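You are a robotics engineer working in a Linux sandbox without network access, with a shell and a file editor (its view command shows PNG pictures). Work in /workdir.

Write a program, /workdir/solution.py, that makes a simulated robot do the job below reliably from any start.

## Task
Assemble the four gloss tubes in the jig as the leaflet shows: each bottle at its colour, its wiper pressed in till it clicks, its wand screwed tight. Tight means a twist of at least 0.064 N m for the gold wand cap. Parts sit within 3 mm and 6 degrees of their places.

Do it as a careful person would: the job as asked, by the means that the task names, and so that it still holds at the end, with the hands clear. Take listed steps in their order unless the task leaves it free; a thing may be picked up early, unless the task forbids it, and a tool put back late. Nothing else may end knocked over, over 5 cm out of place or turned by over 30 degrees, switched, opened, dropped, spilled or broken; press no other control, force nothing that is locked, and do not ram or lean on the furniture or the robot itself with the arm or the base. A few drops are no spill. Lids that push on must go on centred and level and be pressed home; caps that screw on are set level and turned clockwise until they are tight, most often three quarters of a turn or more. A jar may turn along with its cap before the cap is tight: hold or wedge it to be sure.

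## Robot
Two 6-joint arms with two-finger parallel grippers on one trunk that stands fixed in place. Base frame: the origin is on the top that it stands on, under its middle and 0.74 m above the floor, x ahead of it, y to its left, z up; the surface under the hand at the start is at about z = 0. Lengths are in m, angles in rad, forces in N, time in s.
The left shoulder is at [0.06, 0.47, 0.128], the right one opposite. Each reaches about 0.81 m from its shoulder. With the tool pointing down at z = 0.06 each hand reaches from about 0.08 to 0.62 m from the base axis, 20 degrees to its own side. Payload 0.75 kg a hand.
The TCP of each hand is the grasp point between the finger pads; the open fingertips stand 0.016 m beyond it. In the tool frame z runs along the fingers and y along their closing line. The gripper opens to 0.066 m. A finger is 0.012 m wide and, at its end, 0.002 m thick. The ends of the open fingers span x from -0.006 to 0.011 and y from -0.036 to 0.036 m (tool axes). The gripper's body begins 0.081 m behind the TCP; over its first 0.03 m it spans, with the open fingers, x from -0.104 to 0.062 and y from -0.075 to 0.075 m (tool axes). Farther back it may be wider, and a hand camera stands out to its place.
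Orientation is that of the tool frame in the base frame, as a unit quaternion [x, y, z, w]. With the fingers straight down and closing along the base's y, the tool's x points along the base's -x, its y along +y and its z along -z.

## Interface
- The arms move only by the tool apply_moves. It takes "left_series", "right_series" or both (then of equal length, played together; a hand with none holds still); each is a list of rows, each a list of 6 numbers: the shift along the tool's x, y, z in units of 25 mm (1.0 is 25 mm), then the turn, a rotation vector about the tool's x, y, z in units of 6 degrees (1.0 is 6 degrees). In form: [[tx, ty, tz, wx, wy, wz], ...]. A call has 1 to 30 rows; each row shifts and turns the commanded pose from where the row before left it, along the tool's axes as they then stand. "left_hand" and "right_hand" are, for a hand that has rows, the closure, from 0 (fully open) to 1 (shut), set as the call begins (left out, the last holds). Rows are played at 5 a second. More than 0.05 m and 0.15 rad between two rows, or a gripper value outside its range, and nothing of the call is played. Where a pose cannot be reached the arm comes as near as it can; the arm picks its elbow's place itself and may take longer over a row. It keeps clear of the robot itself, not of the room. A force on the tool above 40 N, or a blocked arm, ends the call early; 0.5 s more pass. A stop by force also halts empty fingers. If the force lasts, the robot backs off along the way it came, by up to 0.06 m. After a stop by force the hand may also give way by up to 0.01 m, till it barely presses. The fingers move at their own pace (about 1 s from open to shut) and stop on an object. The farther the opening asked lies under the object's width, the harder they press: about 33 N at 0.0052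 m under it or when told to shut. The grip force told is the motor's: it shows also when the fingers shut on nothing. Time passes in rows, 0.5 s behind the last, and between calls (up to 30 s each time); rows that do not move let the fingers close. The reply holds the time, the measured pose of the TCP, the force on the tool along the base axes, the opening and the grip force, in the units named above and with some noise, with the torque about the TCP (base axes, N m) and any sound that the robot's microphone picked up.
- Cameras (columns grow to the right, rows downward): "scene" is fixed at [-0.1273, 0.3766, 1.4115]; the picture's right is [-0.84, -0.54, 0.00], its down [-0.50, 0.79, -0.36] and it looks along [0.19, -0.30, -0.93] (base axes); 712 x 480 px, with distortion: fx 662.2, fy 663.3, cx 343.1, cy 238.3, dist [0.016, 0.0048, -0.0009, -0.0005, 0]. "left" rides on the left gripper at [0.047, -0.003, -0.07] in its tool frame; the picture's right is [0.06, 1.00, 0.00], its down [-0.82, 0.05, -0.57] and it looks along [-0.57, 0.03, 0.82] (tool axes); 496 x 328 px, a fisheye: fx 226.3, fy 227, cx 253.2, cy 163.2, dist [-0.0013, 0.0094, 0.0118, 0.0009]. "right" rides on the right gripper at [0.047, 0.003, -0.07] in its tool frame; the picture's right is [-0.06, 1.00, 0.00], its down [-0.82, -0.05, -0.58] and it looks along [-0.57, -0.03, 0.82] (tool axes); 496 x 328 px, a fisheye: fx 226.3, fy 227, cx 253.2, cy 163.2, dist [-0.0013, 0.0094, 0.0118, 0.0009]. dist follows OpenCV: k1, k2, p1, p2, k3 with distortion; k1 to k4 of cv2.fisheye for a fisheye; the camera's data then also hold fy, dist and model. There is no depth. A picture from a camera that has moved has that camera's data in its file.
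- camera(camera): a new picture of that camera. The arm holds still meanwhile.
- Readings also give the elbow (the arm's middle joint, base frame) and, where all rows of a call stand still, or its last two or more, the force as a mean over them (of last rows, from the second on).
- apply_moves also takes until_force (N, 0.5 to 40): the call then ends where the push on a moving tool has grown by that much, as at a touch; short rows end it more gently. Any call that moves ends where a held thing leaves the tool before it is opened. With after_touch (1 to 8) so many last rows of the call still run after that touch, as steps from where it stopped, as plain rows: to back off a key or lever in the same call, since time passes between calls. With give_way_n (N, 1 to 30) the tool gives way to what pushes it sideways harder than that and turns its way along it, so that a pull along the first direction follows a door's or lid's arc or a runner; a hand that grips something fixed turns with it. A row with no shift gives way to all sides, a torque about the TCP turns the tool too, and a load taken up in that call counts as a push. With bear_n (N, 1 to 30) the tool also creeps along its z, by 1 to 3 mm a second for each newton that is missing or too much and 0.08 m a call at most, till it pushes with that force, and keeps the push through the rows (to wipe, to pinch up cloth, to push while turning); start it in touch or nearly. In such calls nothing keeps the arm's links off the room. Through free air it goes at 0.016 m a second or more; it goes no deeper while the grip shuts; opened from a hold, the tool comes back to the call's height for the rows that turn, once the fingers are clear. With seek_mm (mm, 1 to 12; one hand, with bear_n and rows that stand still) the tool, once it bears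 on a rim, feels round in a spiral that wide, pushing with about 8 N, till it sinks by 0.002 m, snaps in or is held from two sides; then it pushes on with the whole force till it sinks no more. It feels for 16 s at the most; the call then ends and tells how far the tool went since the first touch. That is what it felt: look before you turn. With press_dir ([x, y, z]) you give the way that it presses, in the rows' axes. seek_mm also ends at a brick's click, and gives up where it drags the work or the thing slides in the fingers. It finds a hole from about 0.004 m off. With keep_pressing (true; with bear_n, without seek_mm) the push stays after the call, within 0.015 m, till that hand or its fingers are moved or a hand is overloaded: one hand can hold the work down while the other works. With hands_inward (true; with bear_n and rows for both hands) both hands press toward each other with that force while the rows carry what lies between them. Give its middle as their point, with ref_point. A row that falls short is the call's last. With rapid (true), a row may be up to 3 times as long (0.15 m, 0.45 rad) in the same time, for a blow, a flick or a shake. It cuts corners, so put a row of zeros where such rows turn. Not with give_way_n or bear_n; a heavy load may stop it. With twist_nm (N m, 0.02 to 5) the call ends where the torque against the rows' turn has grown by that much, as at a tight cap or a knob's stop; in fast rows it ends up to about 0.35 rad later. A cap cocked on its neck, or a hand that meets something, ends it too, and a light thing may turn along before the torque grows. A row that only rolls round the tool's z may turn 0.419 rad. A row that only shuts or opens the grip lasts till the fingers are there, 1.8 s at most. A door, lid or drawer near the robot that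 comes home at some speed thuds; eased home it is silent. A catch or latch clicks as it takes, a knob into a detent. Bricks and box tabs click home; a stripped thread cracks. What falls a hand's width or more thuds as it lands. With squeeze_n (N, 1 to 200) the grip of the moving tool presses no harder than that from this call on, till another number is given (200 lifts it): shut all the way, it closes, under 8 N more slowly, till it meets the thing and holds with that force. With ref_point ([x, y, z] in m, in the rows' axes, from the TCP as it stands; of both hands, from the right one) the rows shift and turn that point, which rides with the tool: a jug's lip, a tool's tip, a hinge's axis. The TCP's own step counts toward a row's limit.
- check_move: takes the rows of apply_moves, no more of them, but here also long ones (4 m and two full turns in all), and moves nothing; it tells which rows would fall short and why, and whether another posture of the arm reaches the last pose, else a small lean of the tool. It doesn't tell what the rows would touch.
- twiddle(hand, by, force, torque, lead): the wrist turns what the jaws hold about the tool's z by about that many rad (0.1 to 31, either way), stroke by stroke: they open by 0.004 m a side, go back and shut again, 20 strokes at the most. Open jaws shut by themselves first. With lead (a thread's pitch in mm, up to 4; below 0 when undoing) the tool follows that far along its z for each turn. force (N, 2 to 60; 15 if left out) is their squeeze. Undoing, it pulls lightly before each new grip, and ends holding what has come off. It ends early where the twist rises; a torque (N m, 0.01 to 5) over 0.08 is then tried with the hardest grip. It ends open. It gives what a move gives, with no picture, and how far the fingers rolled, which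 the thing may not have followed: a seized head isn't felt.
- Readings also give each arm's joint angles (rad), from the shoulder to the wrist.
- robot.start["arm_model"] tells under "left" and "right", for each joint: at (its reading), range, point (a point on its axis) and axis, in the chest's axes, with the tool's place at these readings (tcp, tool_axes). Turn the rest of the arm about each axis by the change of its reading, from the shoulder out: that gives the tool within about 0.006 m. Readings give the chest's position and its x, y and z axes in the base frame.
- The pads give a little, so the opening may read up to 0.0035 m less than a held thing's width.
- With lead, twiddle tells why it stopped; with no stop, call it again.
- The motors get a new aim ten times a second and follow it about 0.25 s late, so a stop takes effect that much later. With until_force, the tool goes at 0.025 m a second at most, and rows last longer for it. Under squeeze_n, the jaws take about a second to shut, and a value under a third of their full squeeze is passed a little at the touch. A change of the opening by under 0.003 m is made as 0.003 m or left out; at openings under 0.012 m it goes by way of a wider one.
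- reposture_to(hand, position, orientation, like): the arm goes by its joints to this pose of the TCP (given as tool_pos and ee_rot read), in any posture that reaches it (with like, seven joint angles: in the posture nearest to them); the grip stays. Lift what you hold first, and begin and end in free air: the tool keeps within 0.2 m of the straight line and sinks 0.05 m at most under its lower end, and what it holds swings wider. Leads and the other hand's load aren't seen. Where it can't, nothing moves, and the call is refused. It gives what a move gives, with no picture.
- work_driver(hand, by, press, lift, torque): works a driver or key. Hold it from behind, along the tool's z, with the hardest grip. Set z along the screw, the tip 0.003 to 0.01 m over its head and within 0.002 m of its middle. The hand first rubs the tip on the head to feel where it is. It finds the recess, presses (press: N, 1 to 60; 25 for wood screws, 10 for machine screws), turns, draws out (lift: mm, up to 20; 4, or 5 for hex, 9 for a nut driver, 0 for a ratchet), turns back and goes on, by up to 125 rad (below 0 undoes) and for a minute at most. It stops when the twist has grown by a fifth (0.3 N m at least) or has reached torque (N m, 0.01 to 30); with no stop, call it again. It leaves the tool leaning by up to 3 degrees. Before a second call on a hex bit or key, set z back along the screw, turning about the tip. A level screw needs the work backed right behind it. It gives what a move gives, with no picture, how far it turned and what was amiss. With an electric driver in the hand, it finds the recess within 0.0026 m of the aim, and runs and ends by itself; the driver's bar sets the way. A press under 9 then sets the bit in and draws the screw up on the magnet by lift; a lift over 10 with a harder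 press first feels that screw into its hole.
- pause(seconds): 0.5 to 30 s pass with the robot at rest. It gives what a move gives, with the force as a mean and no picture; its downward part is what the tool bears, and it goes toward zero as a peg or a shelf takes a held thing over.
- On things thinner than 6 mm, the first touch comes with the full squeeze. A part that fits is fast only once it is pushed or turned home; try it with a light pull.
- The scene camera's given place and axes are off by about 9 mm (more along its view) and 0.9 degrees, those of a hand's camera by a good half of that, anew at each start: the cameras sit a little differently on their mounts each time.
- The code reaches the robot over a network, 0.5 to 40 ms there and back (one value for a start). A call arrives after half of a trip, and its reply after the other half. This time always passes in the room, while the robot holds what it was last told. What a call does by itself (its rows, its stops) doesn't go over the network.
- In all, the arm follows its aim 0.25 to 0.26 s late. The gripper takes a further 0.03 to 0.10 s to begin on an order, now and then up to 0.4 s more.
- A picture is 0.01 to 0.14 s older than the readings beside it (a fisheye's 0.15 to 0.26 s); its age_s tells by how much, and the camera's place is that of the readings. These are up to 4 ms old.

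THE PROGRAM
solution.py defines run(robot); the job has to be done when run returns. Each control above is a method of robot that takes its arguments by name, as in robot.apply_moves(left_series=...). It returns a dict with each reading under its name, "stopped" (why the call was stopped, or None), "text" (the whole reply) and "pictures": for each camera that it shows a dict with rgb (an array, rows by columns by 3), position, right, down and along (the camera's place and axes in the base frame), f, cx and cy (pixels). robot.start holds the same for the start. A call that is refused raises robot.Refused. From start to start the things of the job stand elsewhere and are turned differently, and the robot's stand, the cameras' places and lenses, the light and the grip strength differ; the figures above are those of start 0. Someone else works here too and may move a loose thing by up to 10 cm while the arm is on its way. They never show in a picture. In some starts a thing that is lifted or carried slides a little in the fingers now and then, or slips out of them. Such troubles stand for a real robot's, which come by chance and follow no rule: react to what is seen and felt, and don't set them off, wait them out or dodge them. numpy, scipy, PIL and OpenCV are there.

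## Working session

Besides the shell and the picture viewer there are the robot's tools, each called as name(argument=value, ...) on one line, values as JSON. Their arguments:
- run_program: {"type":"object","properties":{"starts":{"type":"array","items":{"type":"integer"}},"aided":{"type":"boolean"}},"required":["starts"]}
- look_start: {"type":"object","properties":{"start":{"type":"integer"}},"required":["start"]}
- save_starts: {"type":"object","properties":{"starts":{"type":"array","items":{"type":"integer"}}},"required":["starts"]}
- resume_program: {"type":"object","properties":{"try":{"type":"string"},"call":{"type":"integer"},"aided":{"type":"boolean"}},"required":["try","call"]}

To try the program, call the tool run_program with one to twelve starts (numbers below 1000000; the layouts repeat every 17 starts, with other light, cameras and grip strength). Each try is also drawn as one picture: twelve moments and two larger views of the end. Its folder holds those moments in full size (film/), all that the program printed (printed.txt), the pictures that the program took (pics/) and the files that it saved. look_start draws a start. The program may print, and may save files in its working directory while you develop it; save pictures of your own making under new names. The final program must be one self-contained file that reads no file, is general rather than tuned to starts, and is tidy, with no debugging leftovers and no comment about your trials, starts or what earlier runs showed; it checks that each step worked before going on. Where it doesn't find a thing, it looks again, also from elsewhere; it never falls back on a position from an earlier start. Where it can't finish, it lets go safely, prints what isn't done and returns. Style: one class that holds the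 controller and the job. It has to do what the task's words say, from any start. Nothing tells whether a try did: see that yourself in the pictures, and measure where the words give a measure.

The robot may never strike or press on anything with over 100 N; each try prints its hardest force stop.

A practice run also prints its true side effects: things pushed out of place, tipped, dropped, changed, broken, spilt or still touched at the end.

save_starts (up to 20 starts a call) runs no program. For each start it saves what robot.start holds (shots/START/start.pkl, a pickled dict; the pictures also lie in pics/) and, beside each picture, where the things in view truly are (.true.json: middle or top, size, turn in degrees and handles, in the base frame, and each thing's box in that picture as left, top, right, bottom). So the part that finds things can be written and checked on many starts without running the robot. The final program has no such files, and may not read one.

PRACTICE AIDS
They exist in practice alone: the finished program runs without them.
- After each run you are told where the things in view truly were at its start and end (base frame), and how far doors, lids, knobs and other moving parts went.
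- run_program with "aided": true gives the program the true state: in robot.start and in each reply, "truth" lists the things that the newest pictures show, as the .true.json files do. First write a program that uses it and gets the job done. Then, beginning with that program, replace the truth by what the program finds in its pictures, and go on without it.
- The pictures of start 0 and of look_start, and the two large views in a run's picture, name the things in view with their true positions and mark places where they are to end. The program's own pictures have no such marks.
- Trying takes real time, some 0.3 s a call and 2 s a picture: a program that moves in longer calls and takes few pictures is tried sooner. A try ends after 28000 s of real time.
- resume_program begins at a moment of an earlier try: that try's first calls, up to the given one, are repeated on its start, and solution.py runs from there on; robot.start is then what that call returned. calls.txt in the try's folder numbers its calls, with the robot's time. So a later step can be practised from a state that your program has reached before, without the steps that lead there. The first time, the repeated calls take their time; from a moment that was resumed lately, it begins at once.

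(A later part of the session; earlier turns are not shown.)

```bash
cd /workdir; ls; cat build.sh; wc -l src/*; cat lg.sh; cat j1.py | tail -80
```

```text
an1.py
an2.py
an3.py
an4.py
build.sh
calib.pkl
cam.py
core.py
ctl.py
data.py
dev.py
dev_old.py
e2.py
e3.py
e4.py
ed.py
explib.py
fake.py
finger.pkl
fingerfit.py
fk2.py
j0.py
j1.py
jigfit.py
kin.py
lg.sh
mem.txt
mk.sh
p1.py
p2.py
p3.py
pics
rp.py
runs
s1.py
shots
solution.py
src
src_014
src_015
src_016
src_017
src_old
start0
t1.py
t10.py
t11.py
t12.py
t13.py
t14.py
t15.py
t2.py
t3.py
t4.py
t5.py
t6.py
t7.py
t8.py
t9.py
truth.py
u1.py
u2.py
u3.py
u4.py
u5.py
u6.py
u7.py
u8.py
util.py
v1.py
v2.py
v3.py
v4.py
v5.py
v6.py
v7.py
v8.py
v9.py
viz
vz.py
w1.py
w2.py
w3.py
w4.py
w5.py
w6.py
w7.py
x1.py
x10.py
x11.py
x12.py
x2.py
x3.py
x4.py
x5.py
x6.py
x7.py
x8.py
x9.py
y1.py
y10.py
y11.py
y12.py
y13.py
y14.py
y2.py
y3.py
y4.py
y5.py
y6.py
y7.py
y8.py
y9.py
z1.py
z10.py
z11.py
z12.py
z2.py
z3.py
z4.py
z5.py
z6.py
z7.py
z8.py
z9.py
#!/bin/bash
cd /workdir; cat src/*.py > core.py
if [ -n "$1" ]; then cat core.py dev.py "$@" > solution.py; else cp core.py solution.py; fi
   24 src/00_head.py
  168 src/10_geom.py
  211 src/20_world.py
  280 src/30_vision.py
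  332 src/50_motion.py
  293 src/60_seeing.py
  378 src/70_job.py
 1686 total
#!/bin/bash
# lg.sh run from to
awk -v a=$2 -v b=$3 '$1>=a && $1<=b' runs/$1/dev.txt | grep -v ' settle ' | awk '/ roll /{printf "%s(%s) ", $NF, $5; next}{print}' | sed -E 's/ +/ /g' | cut -c1-${4:-190}
def main(job,rec):
    "fault injection"
    rng=np.random.default_rng(int(abs(rec.start['left_tool_pos'][0]*1e4+rec.start['right_tool_pos'][1]*1e6))+SEED)
    plan={k:(int(rng.integers(4)),rng.uniform(0,1)) for k,p in ODDS.items() if rng.uniform()<p}; rec.note('FAULTS',plan)
    def due(key,stage): return key in plan and sum(s>=stage for s in job.stages.values())==plan[key][0]
    play,lower,travel,insert=job.play,job.lower,job.travel,job.insert; state=Record(travelling=False)
    def travel_(*a,**k):
        state.travelling=True
        try: return travel(*a,**k)
        finally: state.travelling=False
    def play_(hand,aims,**o):
        held=job.arms[hand].held
        if held and state.travelling:
            key='bottle' if held.kind in COLOURS else held.kind
            if due(key,{'bottle':1,'wiper':2,'wand':4}[key]):
                k=int(plan.pop(key)[1]*max(len(aims)-5,0))
                if k: play(hand,aims[:k],**o)
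                rec.note('DROP',held.kind,job.tool(hand)[:3,3]*1e3)
                play(hand,aims[k:k+3],**{hand+'_hand':1-(held.hold.width+.012)/FULL_OPENING}); job.fingers(hand,0); return False
        return play(hand,aims,**o)
    def lower_(hand,tool,way):
        if job.arms[hand].held.kind=='wiper' and due('shallow',2):
            u=plan.pop('shallow')[1]; rec.note('SHALLOW',u); T=pose(2.2*MM*turn(Z,u*6.28)[:,0])@tool
            job.go_over(hand,T,way.entry+4*MM); job.glide(hand,raised(T,9*MM),learn=False); return True
        return lower(hand,tool,way)
    def insert_(colour):
        if due('jig',1) and any(a.held for a in job.arms.values()):
            u=plan.pop('jig')[1]; rec.note('JIG MOVED',u); job.jig.pose=pose(.07*turn(Z,u*6.28)[:,0])@job.jig.pose@pose(R=turn(Z,.2))
        return insert(colour)
    job.play,job.lower,job.travel,job.insert=play_,lower_,travel_,insert_
    job.run()
SEED=2; ODDS=dict(bottle=.5,wiper=.8,wand=1,shallow=.6,jig=.2)
```

```bash
cd /workdir; cat src/00_head.py src/10_geom.py src/20_world.py
```

```text
"""Assembles four lip-gloss tubes in a jig: bottles, then wipers, then wands.

Lengths are in metres and angles in radians. A pose is a 4 x 4 matrix in the base frame.
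A part's z axis points the way that is up in the finished tube.
"""
import collections
import contextlib
import itertools
import re
from types import SimpleNamespace as Record

import cv2
import numpy as np
from numpy.linalg import inv, norm
from scipy.ndimage import gaussian_filter, maximum_filter
from scipy.optimize import least_squares
from scipy.spatial.transform import Rotation

MM = 0.001
DEG = np.pi / 180
MM_DEG = np.array([MM] * 3 + [DEG] * 3)  # units of a shift and a turn
UP = np.array([0.0, 0.0, 1.0])
X, Y, Z = 0, 1, 2


# ---------------------------------------------------------------- geometry (all of it takes batches)

def unit(v):
    return v / (norm(v, axis=-1, keepdims=True) + 1e-12)


def turn(axis, angle):
    """Rotation about a coordinate axis."""
    angle = np.asarray(angle, float)
    i, j = (axis + 1) % 3, (axis + 2) % 3
    R = np.zeros(angle.shape + (3, 3))
    R[..., axis, axis] = 1
    R[..., i, i] = R[..., j, j] = np.cos(angle)
    R[..., j, i], R[..., i, j] = np.sin(angle), -np.sin(angle)
    return R


def rot(vector):
    return Rotation.from_rotvec(vector).as_matrix()


def rotvec(R):
    return Rotation.from_matrix(R).as_rotvec()


def pose(position=(0, 0, 0), R=np.eye(3)):
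    position = np.asarray(position, float)
    T = np.zeros(np.broadcast_shapes(position.shape[:-1], R.shape[:-2]) + (4, 4))
    T[..., :3, :3], T[..., :3, 3], T[..., 3, 3] = R, position, 1
    return T


def place(T, points):
    """Points given in the frame T, in the frame that T is given in."""
    return np.asarray(points, float) @ np.swapaxes(T[..., :3, :3], -1, -2) + T[..., None, :3, 3]


def spot(T, point):
    return place(T, [point])[..., 0, :]


def raised(T, height):
    return pose(T[..., :3, 3] + np.multiply.outer(height, UP), T[..., :3, :3])


def levelled(T):
    """A pose as it would be flat on the mat."""
    return pose(T[:3, 3] * [1, 1, 0], turn(Z, np.arctan2(T[1, 0], T[0, 0])))


def between(A, B, step=10 * MM):
    """Poses on the straight way from A (left out) to B."""
    shift, twist = B[:3, 3] - A[:3, 3], rotvec(A[:3, :3].T @ B[:3, :3])
    count = int(max(norm(shift) / step, norm(twist) / 0.1)) + 1
    share = np.arange(1, count + 1)[:, None] / count
    return pose(A[:3, 3] + share * shift, A[:3, :3] @ rot(share * twist))


def grid(*axes):
    return np.array(list(itertools.product(*axes)), float)


def yaws(step, end=360, begin=0):
    return pose(R=turn(Z, np.arange(begin, end, step) * DEG))


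def root(matrix):
    values, vectors = np.linalg.eigh(matrix)
    return (vectors * np.sqrt(np.maximum(values, 0))).T


# ---------------------------------------------------------------- the arms

SIDE = {"left": 1, "right": -1}
OTHER = {"left": "right", "right": "left"}
SHOULDER = {hand: np.array([0.06, 0.47 * side, 0.128]) for hand, side in SIDE.items()}
UPPER_ARM, FOREARM, HAND, ELBOW_BEND = np.hypot(0.3, 0.06), 0.3, 0.2, np.arctan2(0.06, 0.3)
FLANGE_TO_TOOL = turn(Y, np.pi / 2)
TOOL_DOWN = turn(Y, np.pi)
JOINT_LOW = np.array([-2.8, -1.6, 0.5, -2.85, 0.35, -2.97])  # off the stops and the singular postures
JOINT_HIGH = np.array([2.8, 1.1, 2.85, 2.85, 2.08, 2.97])
FULL_OPENING = 66 * MM
PAD = np.array([3.5, 0, 16]) * MM  # the middle of the fingertips' ends, in the tool frame
CAMERA_MOUNT = {"left": pose([0.0475, -0.0029, -0.0703], rot([-0.48971, -0.46059, 1.45974])),
                "right": pose([0.0475, 0.0029, -0.0703], rot([-0.46884, -0.4975, 1.57463]))}
# A finger's cross sections in mm: z, the range of x, the range of y beyond half the opening.
FINGER = np.array([[16, -1.5, 8.4, 0, 2], [9, -4, 10, 0.7, 5], [0, -7.5, 11.5, 1.6, 8.6], [-12, -12, 14, 2.8, 13.7],
                   [-26, -17, 19, 4.2, 19.5], [-42, -23, 24, 5.8, 26], [-62, -25, 25, 3, 32]])
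# The rest of the hand as balls in mm: x, y, z, radius.
HAND_BALLS = np.array([[0, y, -90, 27] for y in (-52, -26, 0, 26, 52)]
                      + [[50, 0, -78, 17], [35, 0, -102, 24], [-45, 0, -110, 26], [0, 0, -128, 42],
                         [0, 0, -165, 40], [0, 0, -200, 40], [-80, 0, -102, 32]]) * MM


def skeleton(hand, q):
    """Tool pose, elbow and wrist at the joint angles q."""
    side, q = -SIDE[hand], np.asarray(q, float)
    waist = turn(Z, side * q[..., 0])
    forearm = waist @ turn(Y, q[..., 1] + q[..., 2] - np.pi / 2)
    elbow = SHOULDER[hand] + UPPER_ARM * (waist @ turn(Y, q[..., 1] + ELBOW_BEND - np.pi / 2))[..., 0]
    wrist = elbow + FOREARM * forearm[..., 0]
    R = forearm @ turn(X, side * q[..., 3]) @ turn(Y, q[..., 4]) @ turn(X, side * q[..., 5]) @ FLANGE_TO_TOOL
    return pose(wrist + HAND * R[..., 2], R), elbow, wrist


def forward(hand, q):
    return skeleton(hand, q)[0]


def inverse(hand, T):
    """Joint angles for a tool pose; out of reach they show a straight elbow."""
    side = -SIDE[hand]
    x, y, z = np.moveaxis(T[..., :3, 3] - HAND * T[..., :3, 2] - SHOULDER[hand], -1, 0)
    cosine = (x * x + y * y + z * z - UPPER_ARM ** 2 - FOREARM ** 2) / (2 * UPPER_ARM * FOREARM)
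    bend, waist = np.arccos(np.clip(cosine, -1, 1)), np.arctan2(y, x)
    shoulder = (np.pi / 2 - ELBOW_BEND - np.arctan2(z, np.hypot(x, y))
                - np.arctan2(FOREARM * np.sin(bend), UPPER_ARM + FOREARM * np.cos(bend)))
    elbow = bend + ELBOW_BEND
    forearm = turn(Z, waist) @ turn(Y, shoulder + elbow - np.pi / 2)
    W = np.swapaxes(forearm, -1, -2) @ T[..., :3, :3] @ FLANGE_TO_TOOL.T
    return np.stack([side * waist, shoulder, elbow, side * np.arctan2(W[..., 1, 0], -W[..., 2, 0]),
                     np.arccos(np.clip(W[..., 0, 0], -1, 1)), side * np.arctan2(W[..., 0, 1], W[..., 0, 2])], -1)


def joint_room(q):
    return np.minimum(q - JOINT_LOW, JOINT_HIGH - q).min(-1)


def finger_corners(opening):
    """The corners of both fingers' cross sections in the tool frame, by finger and section."""
    one = np.array([grid(s[1:3], s[3:5], s[:1]) for s in FINGER]) * MM + [0, opening / 2, 0]
    return np.array([one * [1, -1, 1], one])


def finger_points(opening):
    """Points all over both fingers."""
    corners = finger_corners(opening)
    rings = np.concatenate([corners, (corners[:, :, :2] + corners[:, :, 2:]) / 2], 2)
    return np.concatenate([rings, (rings[:, 1:] + rings[:, :-1]) / 2], 1).reshape(-1, 3)


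def arm_balls(hand, q, balls):
    """Centres and radii of balls that cover the hand and the arm, after those given in the tool frame."""
    T, elbow, wrist = skeleton(hand, q)
    balls = np.vstack([balls, HAND_BALLS])
    links = [elbow + share * (wrist - elbow) for share in np.linspace(0, 0.85, 7)]
    links += [elbow + share * (SHOULDER[hand] - elbow) for share in (0.15, 0.3, 0.45)]
    centres = np.concatenate([place(T, balls[:, :3]), np.stack(links, -2)], -2)
    return centres, np.r_[balls[:, 3], np.full(len(links), 35 * MM)]


def self_clearance(hand, q):
    """Room between the forearm and the block that stands out from the back of the hand."""
    T, elbow, wrist = skeleton(hand, q)
    block, along = spot(T, HAND_BALLS[-1, :3]) - wrist, unit(elbow - wrist)
    nearest = along * np.maximum(np.sum(block * along, -1, keepdims=True), 0)
    return norm(block - nearest, axis=-1) - 55 * MM


def shoulder_load(hand, q):
    """Rough gravity torque on the shoulder, which its friction grows with."""
    T, elbow, wrist = skeleton(hand, q)
    reach = norm((np.array([wrist, spot(T, [0, 0, -0.1])]) - SHOULDER[hand])[:, :2], axis=1)
    return 2.3 * np.sin(q[1] + ELBOW_BEND) + reach @ [4.6, 7.1]


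PARKED = {hand: inverse(hand, pose([0.27, 0.36 * side, 0.24], turn(Z, -0.5 * side) @ TOOL_DOWN)) for hand, side in SIDE.items()}


# ---------------------------------------------------------------- the things (sizes in mm)

def solid(lower, upper, cue=None, spacing=2.0):
    """A convex piece between two rings of corners, whose outline shows in pictures as a step in one cue."""
    lower, upper = corners = np.array([lower, upper], float) * MM
    low, high = corners.min((0, 1)), corners.max((0, 1))
    after, top = np.roll(lower, -1, 0), np.tile(UP, (len(lower), 1))
    sides = unit(np.cross(after - lower, upper - lower))
    edges = []
    for rows in ((lower, after, sides, -top), (upper, np.roll(upper, -1, 0), sides, top),
                 (lower, upper, sides, np.roll(sides, 1, 0))):
        for a, b, one, two in zip(*rows):
            count = round(norm(b - a) / MM / spacing + 0.3) if cue else 0
            edges += [(a + (b - a) * (i + 0.5) / count, unit(b - a), one, two) for i in range(count)]
    normals = np.vstack([sides, -top[0], top[0]])
    return Record(cue=cue, edges=np.reshape(edges, (-1, 4, 3)), normals=normals, round=len(lower) > 4,
                  levels=np.sum(normals * np.vstack([lower, lower[0], upper[0]]), 1),
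                  middle=(low + high) / 2, half=(high - low) / 2)


def oblong(x, y, z):
    return [(x[0], y[0], z), (x[1], y[0], z), (x[1], y[1], z), (x[0], y[1], z)]


def block(x, y, z, cue=None, **options):
    return solid(oblong(x, y, z[0]), oblong(x, y, z[1]), cue, **options)


def drum(radius, z, cue=None, lower_radius=None):
    ring = 1.004 * turn(Z, np.arange(24) * 15 * DEG)[:, :, 0]
    return solid(ring * (lower_radius or radius) + z[0] * UP, ring * radius + z[1] * UP, cue)


def moved(pieces, shift):
    return [Record(cue=piece.cue, edges=piece.edges + np.outer([1, 0, 0, 0], shift), normals=piece.normals, round=piece.round,
                   levels=piece.levels + piece.normals @ shift, middle=piece.middle + shift, half=piece.half)
            for piece in pieces]


def distance(points, pieces, T):
    """How far points are from a thing."""
    local, gaps = (points - T[:3, 3]) @ T[:3, :3], []
    for piece in pieces:
        if piece.round:
            x, y, z = np.moveaxis(local - piece.middle, -1, 0)
            outside = np.stack([np.hypot(x, y), np.abs(z)], -1) - piece.half[1:]
        else:
            outside = local @ piece.normals.T - piece.levels
        gaps.append(norm(np.maximum(outside, 0), axis=-1) + np.minimum(outside.max(-1), 0))
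    return np.min(gaps, 0)


def balls_around(pieces, T):
    """Balls (centre, radius) that cover a slender thing."""
    balls = np.array([[*(piece.middle + share * piece.half * UP), norm(piece.half[:1 if piece.round else 2])]
                      for piece in pieces for share in (-1, 0, 1)])
    return np.c_[place(T, balls[:, :3]), balls[:, 3]]


COLOURS = ("purple", "orange", "red", "pink")
POCKET_Y = dict(zip(COLOURS, (-87, -29, 29, 87)))
POCKETS = {colour: np.array([8, y, 10]) * MM for colour, y in POCKET_Y.items()}  # their floors, in the jig's frame
TENT = oblong((-94, 96), (-210, 210), 0), oblong((42, 48), (-210, 210), 265)
SHAPES = {
    "jig": [block((-33, 33), (-120, 120), (0, 34)),
            block((-33, 33), (-120, 120), (33.9, 34), "bright", spacing=5)]
    + [block((-28.2, -13.5), (y - 16.5, y + 16.5), (33.9, 34), colour, spacing=7) for colour, y in POCKET_Y.items()],
    "rack": [block((-57.5, 57.5), (-105, 105), (0, 8), "solid", spacing=10),
             block((27.5, 57.5), (-105, 105), (0, 68), "solid", spacing=10),
             block((27.5, 57.5), (-105, 105), (67.9, 68), "bright", spacing=10)],
    "board": [block((-60, 60), (-60, 60), (0, 16), "solid", spacing=8),
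              block((-60, 60), (-60, 60), (15.9, 16), "bright", spacing=8)],
    "leaflet": [solid(*TENT, "solid", spacing=16)],
    "wiper": [drum(6, (0, 11.3), "white"), drum(7.9, (11.3, 12.5), "white"), drum(5.25, (12.4, 12.5), "dark"),
              drum(3, (0, 0.1), "dark")],
    "wand": [drum(11, (0, 31), "gold"), drum(2.75, (-50, 0), "bright"), drum(2.75, (-56, -50), "bright", 1)],
    **{colour: [block((-11.8, 11.8), (-11.8, 11.8), (0, 62), colour, spacing=3), drum(7.9, (62, 73), colour),
                drum(6.15, (72.9, 73), "dark")] for colour in COLOURS}}
# What a search from afar goes by; of the leaflet only the front edge stands out against the mat.
TEMPLATES = {**SHAPES, "leaflet": [solid(*TENT), block((-94, -30), (-213, 213), (0, 0.1), "solid", spacing=16)],
             "wiper": [drum(6, (0, 11.3), "solid"), drum(7.9, (11.3, 12.5), "bright"), *SHAPES["wiper"][2:]]}
NAMES = {**{kind: kind for kind in SHAPES}, **{colour: colour + " bottle" for colour in COLOURS}}
FURNITURE = ("jig", "rack", "board", "leaflet")
LEVELS = {"rack": (8, 68), "board": (6, 16), "jig": (34,)}  # the heights at which things may rest on them
ARM_FOOT = [block((-105, 90), (-100, 100), (0, 25)), block((-65, 65), (-65, 65), (0, 110))]
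MAST = block((-250, 45), (-45, 45), (0, 800))
FIXTURES = [MAST, *(piece for shoulder in SHOULDER.values() for piece in moved(ARM_FOOT, shoulder * [1, 1, 0]))]
KEEP_OUT = [moved([drum(95, (-55, 65))], shoulder)[0] for shoulder in SHOULDER.values()]  # the robot stops a hand here
AREA = np.array([[-0.1, -0.58], [0.66, 0.58]])  # the corners of the part of the mat that the arms work over


def wall(x):
    return block((x, x + 300), (-900, 900), (0, 900))


UNSEEN = [block((-300, 800), (-700, 700), (0, 105)), block((400, 800), (-250, 350), (0, 200)),
          block((440, 800), (-250, 350), (0, 270)), wall(570)]  # where things may be before they have been seen


def resting(kind):
    """The ways in which a thing can rest at height 0 with its main piece over the origin, each in all its turns."""
    def stance(tilt, height, turns):
        R = turn(Y, tilt * DEG)
        return turns @ pose(height * MM * UP - R @ SHAPES[kind][0].middle * [1, 1, 0], R)

    if kind == "wiper":
        return [stance(0, 0, yaws(360)), stance(80, 5.9, yaws(20)), stance(180, 12.5, yaws(360))]
    if kind == "wand":
        return [stance(90, 11, yaws(6)), stance(0, 0, yaws(360))]
    if kind in COLOURS:
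        return [stance(0, 0, yaws(15, 90)), stance(90, 12, yaws(10))]
    return [stance(0, 0, {"board": yaws(4, 90), "leaflet": yaws(3, 60, -60)}.get(kind, yaws(4)))]


def tumbled(kind):
    """Poses all round, with a part's main piece on the origin."""
    steepest, rolls = (126, (0, 45)) if kind in COLOURS else (162, [0])
    tilts, turns, rolls = grid(range(18, steepest + 1, 36), range(0, 360, 30), rolls).T * DEG
    return pose(R=turn(Z, turns) @ turn(Y, tilts) @ turn(Z, rolls)) @ pose(-SHAPES[kind][0].middle)


def middle(kind, T):
    return spot(T, SHAPES[kind][0].middle)


def look_alikes(kind, T):
    """A pose and those that can be mistaken for it: a standing bottle or a lying wiper looks much the same when turned."""
    turns = yaws(360)
    if kind in COLOURS and T[2, 2] > 0.7:
        turns = yaws(30, 90)
    elif kind == "wiper" and abs(T[2, 2]) < 0.4:
        turns = yaws(30)
    return pose(middle(kind, T)) @ turns @ pose(-middle(kind, T)) @ T


def supported(kind, T, stance):
    """A measured pose, put back to the height and the tilt of the stance that it was found in."""
    heading = rotvec(T[:3, :3] @ stance[:3, :3].T)[2]
    return pose(middle(kind, T) * [1, 1, 0], turn(Z, heading)) @ pose(-middle(kind, stance) * [1, 1, 0]) @ stance


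def rests_on(centre, level, furniture):
    """Whether a thing with its middle here can rest at a level: borne by the mat or by furniture, and not buried in it."""
    def gap(height):
        return min((distance(np.r_[centre[:2], height], *thing) for thing in furniture), default=np.inf)

    return gap(centre[2]) > 2 * MM and (gap(level - 2 * MM) < 5 * MM if level else gap(4 * MM) > -3 * MM)


def pad_pieces(opening):
    """The parts of the fingers whose outline the hand's camera sees."""
    def ring(side, z, x_low, x_high, *y):
        return oblong((x_low, x_high), sorted(side * (np.array(y) + opening / 2 / MM)), z)

    sections = (((-12, -11.75, 13.95, 2.8, 13.7), (16, -1.5, 8.4, 0, 2)), ((-40, -22, 0, 5.6, 14), (-12, -11.75, 5, 2.8, 9)))
    return [solid(ring(side, *lower), ring(side, *upper), "dark") for lower, upper in sections for side in (1, -1)]


# ---------------------------------------------------------------- how the parts are handled

EMPTY, BOTTLE_IN, WIPER_IN, WIPER_HOME, WAND_IN, TIGHT = range(6)  # the stages of a tube
TO_DO = ("its bottle is not in the jig", "it has no wiper", "its wiper has not clicked home", "it has no wand",
         "its wand is not screwed tight")
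NECK_TOP, WIPER_TOP, CAP_TOP, PITCH = 73 * MM, 12.5 * MM, 31 * MM, 3 * MM


def parts_of(colour, stage):
    """The parts of a tube at a stage, with their heights over the pocket's floor."""
    parts = [(colour, 0), ("wiper", (63 if stage == WIPER_IN else 62) * MM), ("wand", (69 if stage == WAND_IN else 63) * MM)]
    return parts[:(0, 1, 2, 2, 3, 3)[stage]]


def next_part(colour, stage):
    return {EMPTY: colour, BOTTLE_IN: "wiper", WIPER_HOME: "wand"}.get(stage)


def assembled(parts):
    return [piece for kind, height in parts for piece in moved(SHAPES[kind], height * UP)]


def wiper_in_neck(tilt):
    """The poses over a bottle's foot of a wiper that has caught in the neck at a tilt, in all its turns."""
    centre = (69.25 + 9 * np.sin(tilt * DEG)) * MM * UP
    return yaws(30 if tilt else 360) @ pose(centre, turn(Y, tilt * DEG)) @ pose(-WIPER_TOP / 2 * UP)


def holds(leans, heights, depth, width, openings, cost=0.0, rolls=(0,)):
    """Ways to take a part: the fingers lean against its axis, which they meet at a height and reach past by a depth."""
    return [Record(tool=pose(height * MM * UP, turn(Y, lean * DEG) @ TOOL_DOWN @ turn(Z, roll * DEG)) @ pose(depth * MM * UP - PAD),
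                   point=PAD - depth * MM * UP, width=width * MM, opening=opening * MM, cost=cost)
            for lean, height, opening, roll in itertools.product(leans, heights, openings, rolls)]


# For each kind: its holds, the step of its symmetry, its squeeze, its lowest point, how far the fingers must rise to be
# clear of it, and its heights over its seat: where it enters, where it is felt on the way down, where it may be let go.
HANDLING = {
    "wiper": Record(holds=holds((0, 15, 30), [11.9], 4.8, 16, (32, 25)) + holds((50, 62), [11.9], 4, 16, (32, 25), 0.3)
                    + holds((132, 140), [5.5], 2, 12, (30, 23), 1) + holds((160, 180), [5], 2, 12, [23], 3)
                    + holds([80], [6], 3, 13.7, [23], 5, rolls=range(0, 360, 45)),
                    step=15, squeeze=15, foot=0, clear=15 * MM, entry=10 * MM, way_in=np.array([5, 0]) * MM, home=7.8 * MM),
    "wand": Record(holds=holds((0, 61, 70, 84), [16], 6, 22, (38, 29)) + holds((61, 78), (9, 23), 6, 22, (36, 29), 0.5)
                   + holds((100, 118), [16], 6, 22, (36, 29), 1) + holds((90, 112), [-10], 4, 5.5, [13], 2)
                   + holds((66, 90, 114), (-21, -34), 4, 5.5, [13], 2.5),
                   step=15, squeeze=200, foot=-56 * MM, clear=28 * MM, entry=62 * MM,
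                   way_in=np.array([56, 50, 36, 20, 8, -1]) * MM, home=6 * MM),
    **dict.fromkeys(COLOURS, Record(
        holds=holds((0, -14), [55], 7, 24, (44, 34)) + holds([28], [55], 7, 24, (44, 34), 0.2)
        + holds((45, 60, 80), [51], 7, 24, (44, 34), 0.4) + holds((80, 115), [20], 7, 24, [36], 3),
        step=90, squeeze=200, foot=0, clear=35 * MM, entry=24 * MM, way_in=np.array([18, 12, 4, -3]) * MM, home=13 * MM))}
```

```bash
cd /workdir; cat src/30_vision.py
```

```text
# ---------------------------------------------------------------- pictures

MAT_COLOUR = np.array([0.62, 1.0, 0.82])
# How things look once the mat has its colour: the logs of red and of blue over green, then the spread along and
# across the way from grey to there.
TINTS = {"mat": (-0.48, -0.2, 0.14, 0.06), "plain": (0.0, -0.03, 0.08, 0.06), "purple": (0.6, 0.85, 0.35, 0.14),
         "orange": (0.62, -0.75, 0.4, 0.13), "red": (1.35, 0.1, 0.35, 0.14), "pink": (0.5, 0.2, 0.14, 0.08),
         "gold": (0.22, -1.2, 0.5, 0.16)}
SHADES = np.array([[0.3, 0.59, 0.11], [0.14, -0.12, -0.02], [-0.05, -0.09, 0.14]], "f4").T  # colour edges are less true
CUES = (*COLOURS, "gold", "solid", "bright", "dark", "white")
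ONE = 64  # images are kept as small integers, in which this stands for 1


def blur(image, sigma):
    return cv2.GaussianBlur(image, (0, 0), sigma)


def sample(image, pixels):
    """An image's values at pixels in any arrangement; nothing outside it."""
    flat = pixels.reshape(-1, 2).astype("f4")
    rows = np.resize(flat, (len(flat) // 512 + 1, 512, 2))
    values = cv2.remap(image, rows, None, cv2.INTER_LINEAR, borderMode=cv2.BORDER_CONSTANT)
    return values.reshape(-1, *image.shape[2:])[:len(flat)].reshape(pixels.shape[:-1] + image.shape[2:]) / np.float32(ONE)


def mat_colour(pictures):
    """The colour of the green mat as a camera shows it."""
    rgb = np.vstack([blur(picture["rgb"], 1.5)[::4, ::4].reshape(-1, 3) for picture in pictures]) + 1.0
    green = rgb[(rgb[:, 1] > 1.15 * rgb[:, 0]) & (rgb[:, 1] > rgb[:, 2]) & (rgb[:, 1] > 60)]
    return np.median(green / green[:, 1:2], 0)


def cue_images(rgb):
    """For each cue, how much of it every pixel has."""
    logs = np.log(blur(rgb, 0.8) + 6)
    tint = logs[..., ::2] - logs[..., 1:2]
    odds = {}
    for name, (red, blue, along, across) in TINTS.items():
        way, off = unit(np.array([red, blue], "f4")), tint - np.array([red, blue], "f4")
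        odds[name] = (1 + ((off @ way / along) ** 2 + (off[..., ::-1] @ (way * [1, -1]) / across) ** 2) / 6) ** -4
    total = sum(odds.values()) + 0.01
    light = blur(rgb, 0.6).mean(2)
    lit = np.clip(light / 15 - 1.5, 0, 1)
    cues = {name: odd / total * lit for name, odd in odds.items()}
    level = 1.5 * np.log1p(light / 20)
    glare = np.clip(blur(rgb, 0.6).min(2) / 40 - 3.75, 0, 1)  # pixels this bright have lost their true tint
    cues.update(solid=1 - cues["mat"], bright=level, dark=4 - level, white=np.maximum(cues["plain"], glare) + 0.6 * level)
    return np.array([np.clip(cues[name] * ONE + 0.5, 0, 255).astype("u1") for name in CUES])


def picture_of(picture, balance):
    """A picture's lens, its shades in linear light, and its cues."""
    rgb = (picture["rgb"] * balance).astype("f4")
    shades = blur(np.minimum(rgb / 255, 1.4) ** 2.2 @ SHADES, 0.7) * 240 * ONE
    return dict(lens=picture, shades=shades.astype("i2"), cues=cue_images(rgb))


def project(view, points):
    """Where points show in a fisheye picture."""
    lens, T = view.lens, view.pose.astype(points.dtype)
    x, y, z = np.moveaxis((points - T[:3, 3]) @ T[:3, :3], -1, 0)
    radius = np.sqrt(x * x + y * y) + 1e-9
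    angle = np.minimum(np.arctan2(radius, z), 1.5)
    scale = angle * np.polyval(np.array([*lens["dist"][::-1], 1], points.dtype), angle * angle) / radius
    return np.stack([x * scale * lens["f"] + lens["cx"], y * scale * lens["fy"] + lens["cy"]], -1)


def clear_pixels(view, mount, opening):
    """The pixels inside the lens's circle that the fingers don't cover."""
    clear = np.zeros(view.shades.shape[:2], "u1")
    cv2.circle(clear, (round(view.lens["cx"]), round(view.lens["cy"])), 245, ONE, -1)
    clear[:3], clear[-3:], clear[:, :3], clear[:, -3:] = 0, 0, 0, 0
    height, width = clear.shape
    for finger, edge in zip(project(Record(lens=view.lens, pose=mount), finger_corners(opening)), (0, width)):
        for pair in zip(finger, [*finger[1:], [[edge, height], [edge, 0.55 * height]]]):
            cv2.fillConvexPoly(clear, cv2.convexHull(np.vstack(pair).round().astype("i4")), 0)
    return cv2.erode(clear, np.ones((3, 3)))


def hidden(points, eye, things):
    """Which points lie behind (or inside) things, each given as its pieces and its pose."""
    covered = np.zeros(len(points), bool)
    for pieces, T in things:
        ends = (np.vstack([points, eye]) - T[:3, 3]) @ T[:3, :3]
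        for piece in pieces:
            heights = ends @ piece.normals.T - piece.levels + 0.3 * MM
            if piece.half[2] > 0.3 * MM and heights.min(0).max() < 0:
                here, there = heights[:-1], heights[-1]
                crossing = here / (here - there + 1e-12)
                enter = np.where(here > 0, np.where(there > 0, 2, crossing), 0).max(1)
                covered |= enter < np.where(there > 0, crossing, 1).min(1)
    return covered


def outline(view, pieces, T, others=()):
    """Points of the pieces' outlines that a view shows: in the thing's frame, in the picture, the outward directions
    there, and their cues."""
    edges = np.vstack([piece.edges for piece in pieces])
    cues = np.concatenate([[CUES.index(piece.cue)] * len(piece.edges) for piece in pieces if piece.cue])
    sight = spot(inv(T), view.pose[:3, 3]) - edges[:, 0]
    rim = np.sum(sight * edges[:, 2], 1) * np.sum(sight * edges[:, 3], 1) < 0
    edges, cues = edges[rim], cues[rim]
    points = place(T, edges[:, 0])
    pixels = project(view, points)
    along, out = (project(view, points + MM * way @ T[:3, :3].T) - pixels for way in (edges[:, 1], edges[:, 2] + edges[:, 3]))
    normals = unit(along)[:, ::-1] * [1, -1]
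    normals *= np.sign(np.sum(normals * out, 1, keepdims=True))
    end_on = np.abs(np.sum(edges[:, 1] * unit(sight[rim]), 1)) > 0.97
    shown = ((sample(view.clear, pixels + 2 * normals) * sample(view.clear, pixels - 2 * normals) > 0.9)
             & ~end_on & ~hidden(points, view.pose[:3, 3], [(pieces, T), *others]))
    return edges[shown, 0], pixels[shown], normals[shown], cues[shown]


def find_edges(view, pixels, normals, cues, reach):
    """Looks along each outward direction for the place where the cue falls. Gives the way there, and how clear it is."""
    steps = np.arange(-reach - 2, reach + 2.1, 0.5)
    line = pixels[:, None] + steps[:, None] * normals[:, None]
    beside = [line + side * normals[:, None, ::-1] * [1, -1] for side in (-0.7, 0.7)]
    layer = cues[:, None, None] * [0, view.cues.shape[1]]
    cue = sum(sample(view.cues.reshape(-1, view.cues.shape[2]), points + layer) for points in beside) / 2
    shades = sum(sample(view.shades, points) for points in beside) / 2
    clear = sample(view.clear, line)
    fall = (cue[:, 1:-7] - cue[:, 7:-1]) * clear[:, 1:-7] * clear[:, 7:-1]
    slope = norm(shades[:, 3:-5] - shades[:, 5:-3], axis=-1)
    steps = steps[4:-4]
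    best = np.argmax(np.clip(fall, 0, 0.6) * np.sqrt(slope) * np.exp(-0.5 * (steps / reach) ** 2), 1)[:, None]
    weights = np.maximum(slope - 0.6 * np.take_along_axis(slope, best, 1), 0) * (np.abs(steps - steps[best]) < 1.6)
    clarity = np.clip(np.take_along_axis(fall, best, 1)[:, 0] / 0.15 - 0.5, 0, 1)
    return weights @ steps / (weights.sum(1) + 1e-9), clarity * (np.abs(steps[best[:, 0]]) < reach)


def nudged(T, frame, step):
    return frame @ pose(step[..., :3], rot(step[..., 3:])) @ inv(frame) @ T


def fit(views, pieces, T, spread, frame=None, reaches=(6, 4, 3, 2, 2), others=(), sway=0.01):
    """Moves a thing till its outline lies on the pictures' edges.

    It may shift and turn by about `spread`, in the axes of `frame`, and each picture may shift by `sway` pixels.
    The result tells the pose, how well it is known, how many points of the outline show, and what share found an edge.
    """
    frame = pose(T[:3, 3]) if frame is None else frame
    prior = np.diag(np.r_[spread, [sway] * 2 * len(views)] ** -2.0)
    step = np.zeros(len(prior))
    for reach in reaches:
        near = nudged(T, frame, step[:6] + 1e-4 * np.eye(7, 6))
        rows = []
        for view, shift in zip(views, np.eye(len(prior))[6:].reshape(len(views), 2, -1)):
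            points, pixels, normals, cues = outline(view, pieces, near[6], others)
            J = normals @ shift
            J[:, :6] = np.sum((project(view, place(near[:6], points)) - pixels) * normals, -1).T / 1e-4
            rows.append((J, *find_edges(view, pixels + shift @ step, normals, cues, reach)))
        J, gaps, clarity = map(np.concatenate, zip(*rows))
        change = np.zeros(len(prior))
        for scale in np.geomspace(reach / 1.5, max(reach / 4, 0.7), 5):
            weights = 0.5 * clarity / (1 + ((gaps - J @ change) / scale) ** 2) ** 2
            known = J.T @ (J * weights[:, None])
            change = np.linalg.solve(known + prior, J.T @ (weights * gaps) - prior @ step)
        step += change
    found = clarity * (np.abs(gaps - J @ change) < 1.1)
    return Record(pose=nudged(T, frame, step[:6]), known=known[:6, :6], shown=len(gaps), share=found.sum() / (len(gaps) + 5))


def plan_of(views, points, cues):
    """The cues at points of the room, as a mean over the views that counts the near ones most."""
    total = np.zeros((len(cues) + 1,) + points.shape[:-1], "f4")
    for view in views:
        squares = np.sum((points - view.pose[:3, 3].astype("f4")) ** 2, -1)
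        near = squares < 0.42 ** 2
        if near.any():
            pixels = project(view, points[near])
            weight = sample(view.clear, pixels) * (0.04 / squares[near]) ** 3
            total[:, near] += [weight * sample(view.cues[CUES.index(cue)], pixels) for cue in cues] + [weight]
    return dict(zip(cues, total[:-1] / np.where(total[-1] > 1e-3, total[-1], np.nan)))


def sweep(views, pieces, stances, centre, extent, cell, count):
    """Slides a thing's outline from above over plans of an area, in each stance. Gives the most telling poses."""
    cues = sorted({"solid", *(piece.cue for piece in pieces if piece.cue)})
    rim = int(max(np.abs(place(stances, piece.edges[:, 0])[..., :2]).max(initial=0) for piece in pieces) / cell) + 4
    nx, ny = (np.asarray(extent) / cell).astype(int)
    floor = np.moveaxis(np.mgrid[-nx - rim:nx + rim + 1, -ny - rim:ny + rim + 1, 0:1][..., 0], 0, -1) * cell + [*centre[:2], 0]
    plans, best, which = {}, np.zeros((2 * nx + 1, 2 * ny + 1), "f4"), 0

    def shifted(cue, point):
        layer = round(point[2] / (2 * cell))
        if layer not in plans:
            plans[layer] = plan_of(views, (floor + UP * layer * 2 * cell).astype("f4"), cues)
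        i, j = np.round(point[:2] / cell).astype(int) + rim
        return plans[layer][cue][i:i + 2 * nx + 1, j:j + 2 * ny + 1]

    for number, T in enumerate(stances):
        marks = []
        for piece in pieces:
            edges = piece.edges @ T[:3, :3].T
            edges = edges[(edges[:, 2, 2] > 0.01) != (edges[:, 3, 2] > 0.01)]
            edges = edges[~hidden(edges[:, 0] + T[:3, 3], T[:3, 3] + 10 * UP, [(pieces, T)])]
            if len(edges) > 7 and np.linalg.eigvalsh(np.cov(edges[:, 0, :2].T))[0] > (1.6 * MM) ** 2:
                edges = edges[np.linspace(0, len(edges) - 1, min(len(edges), 16)).astype(int)]
                points, outward = edges[:, 0] + T[:3, 3], unit((edges[:, 2] + edges[:, 3]) * [1, 1, 0]) * cell * 0.8
                fall = sum(np.fmin(np.fmax(shifted(piece.cue, point - out) - shifted(piece.cue, point + out), 0), 0.5)
                           for point, out in zip(points, outward)) / len(points)
                inside = 0.7 * points[::2] + 0.3 * np.r_[spot(T, piece.middle)[:2], points[:, 2].mean()]
                fill = sum(np.fmin(shifted(piece.cue if piece.cue in TINTS else "solid", point), 1) for point in inside) / len(inside)
                marks.append(np.sqrt(fall) * fill)
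        score = (sum(marks) / len(marks)) ** 2 * (0.5 + 0.5 * np.min(marks, 0) / (np.max(marks, 0) + 1e-6))
        best, which = np.maximum(score, best), np.where(score > best, number, which)
    peaks = np.argwhere((best == cv2.dilate(best, np.ones((7, 7)))) & (best > 0.04))
    peaks = sorted(map(tuple, peaks), key=lambda peak: -best[peak])[:count]
    return [(best[peak], pose(floor[rim:, rim:][peak]) @ stances[which[peak]]) for peak in peaks]


def blobs(views, cue, area):
    """The points over an area at which the views agree best that there is much of a colour."""
    axes = [np.arange(*ends, 5 * MM) for ends in (*area.T, (10 * MM, 100 * MM))]
    points = np.stack(np.meshgrid(*axes, indexing="ij"), -1).astype("f4")
    amount = gaussian_filter(np.nan_to_num([plan_of(views, row, [cue])[cue] for row in points]), 1.2)
    peaks = np.argwhere((amount == maximum_filter(amount, 7)) & (amount > 0.25))
    return [(amount[peak], points[peak]) for peak in sorted(map(tuple, peaks), key=lambda peak: -amount[peak])]


def best_views(views, pieces, T, others, count=5):
    """The views that show a thing best."""
    points = place(T, np.vstack([piece.edges[::7, 0] for piece in pieces]))
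    worth = [np.mean(sample(view.clear, project(view, points)) * ~hidden(points, view.pose[:3, 3], others))
             / norm(view.pose[:3, 3] - T[:3, 3]) ** 2 for view in views]
    return [views[i] for i in np.argsort(worth)[::-1][:count] if worth[i] > 0]


def best_fit(views, pieces, starts, spread, point, **options):
    """The best of the fits from several first guesses, each turning about a point of the thing."""
    return max((fit(views, pieces, T, spread, pose(spot(T, point)), **options) for T in starts), key=lambda found: found.share)


def fit_mount(hand, views):
    """Where a camera sits on its hand, from the open fingers, which stay put while the background changes."""
    rgb = np.percentile([view.lens["rgb"] for view in views], 80, axis=0)
    view = Record(**picture_of({**views[0].lens, "rgb": rgb}, 1), pose=CAMERA_MOUNT[hand], clear=np.full(rgb.shape[:2], ONE, "u1"))
    pieces, spread = pad_pieces(FULL_OPENING), np.array([5 * MM] * 3 + [0.35 * DEG] * 3)
    found = max((fit([view], pieces, pose(shift), spread, view.pose, (12, 8, 5, 3, 2, 2))
                 for shift in grid(*[(-6 * MM, 0, 6 * MM)] * 3)), key=lambda found: found.share)
    return Record(pose=inv(found.pose) @ view.pose, weight=root(found.known + np.diag(spread ** -2)), share=found.share)


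def sight_jig(view, centre, extent):
    """The jig as a single picture shows it to its camera, or None."""
    for _, T in sweep([view], SHAPES["jig"], yaws(5), centre, extent, 6 * MM, 1):
        found = fit([view], SHAPES["jig"], T, [15 * MM] * 3 + [4 * DEG] * 3, reaches=(10, 7, 5, 3, 2, 2))
        if found.share > 0.7 and found.shown > 100:
            doubt = inv(found.known + np.eye(6)) + np.diag([0.3 * MM] * 3 + [0.1 * DEG] * 3) ** 2
            return Record(hand=view.hand, joints=view.joints, camera=view.pose, pose=found.pose, weight=root(inv(doubt)),
                          worth=found.share * found.shown)
    return None


def adjust(sightings, mounts):
    """The joints' offsets, the cameras' mounts and the jig's pose that agree best with all sightings of the jig.

    Also tells for each hand how many of its sightings agree with them.
    """
    def unpack(x):
        arms = {hand: (y[:6], mounts[hand].pose @ pose(y[6:9], rot(y[9:]))) for hand, y in zip(SIDE, x[3:].reshape(2, 12))}
        return arms, pose([x[0], x[1], 0], turn(Z, x[2]))

    def misses(x):
        (arms, jig), rows = unpack(x), []
        for seen in sightings:
            offset, mount = arms[seen.hand]
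            T = seen.camera @ inv(forward(seen.hand, seen.joints + offset) @ mount) @ jig
            rows.append(seen.weight @ np.r_[T[:3, 3] - seen.pose[:3, 3], rotvec(T[:3, :3] @ seen.pose[:3, :3].T)])
        for hand, y in zip(SIDE, x[3:].reshape(2, 12)):
            rows += [y[:6] / [0.02, 0.02, 0.02, 0.06, 0.03, 0.06], mounts[hand].weight @ y[6:]]
        return np.concatenate(rows)

    T = max(sightings, key=lambda seen: seen.worth).pose
    result = least_squares(misses, np.r_[T[:2, 3], np.arctan2(T[1, 0], T[0, 0]), np.zeros(24)], loss="soft_l1", x_scale=0.01)
    agreeing = [seen.hand for seen, miss in zip(sightings, result.fun.reshape(-1, 6)) if norm(miss) < 7]
    return *unpack(result.x), {hand: agreeing.count(hand) for hand in SIDE}
```

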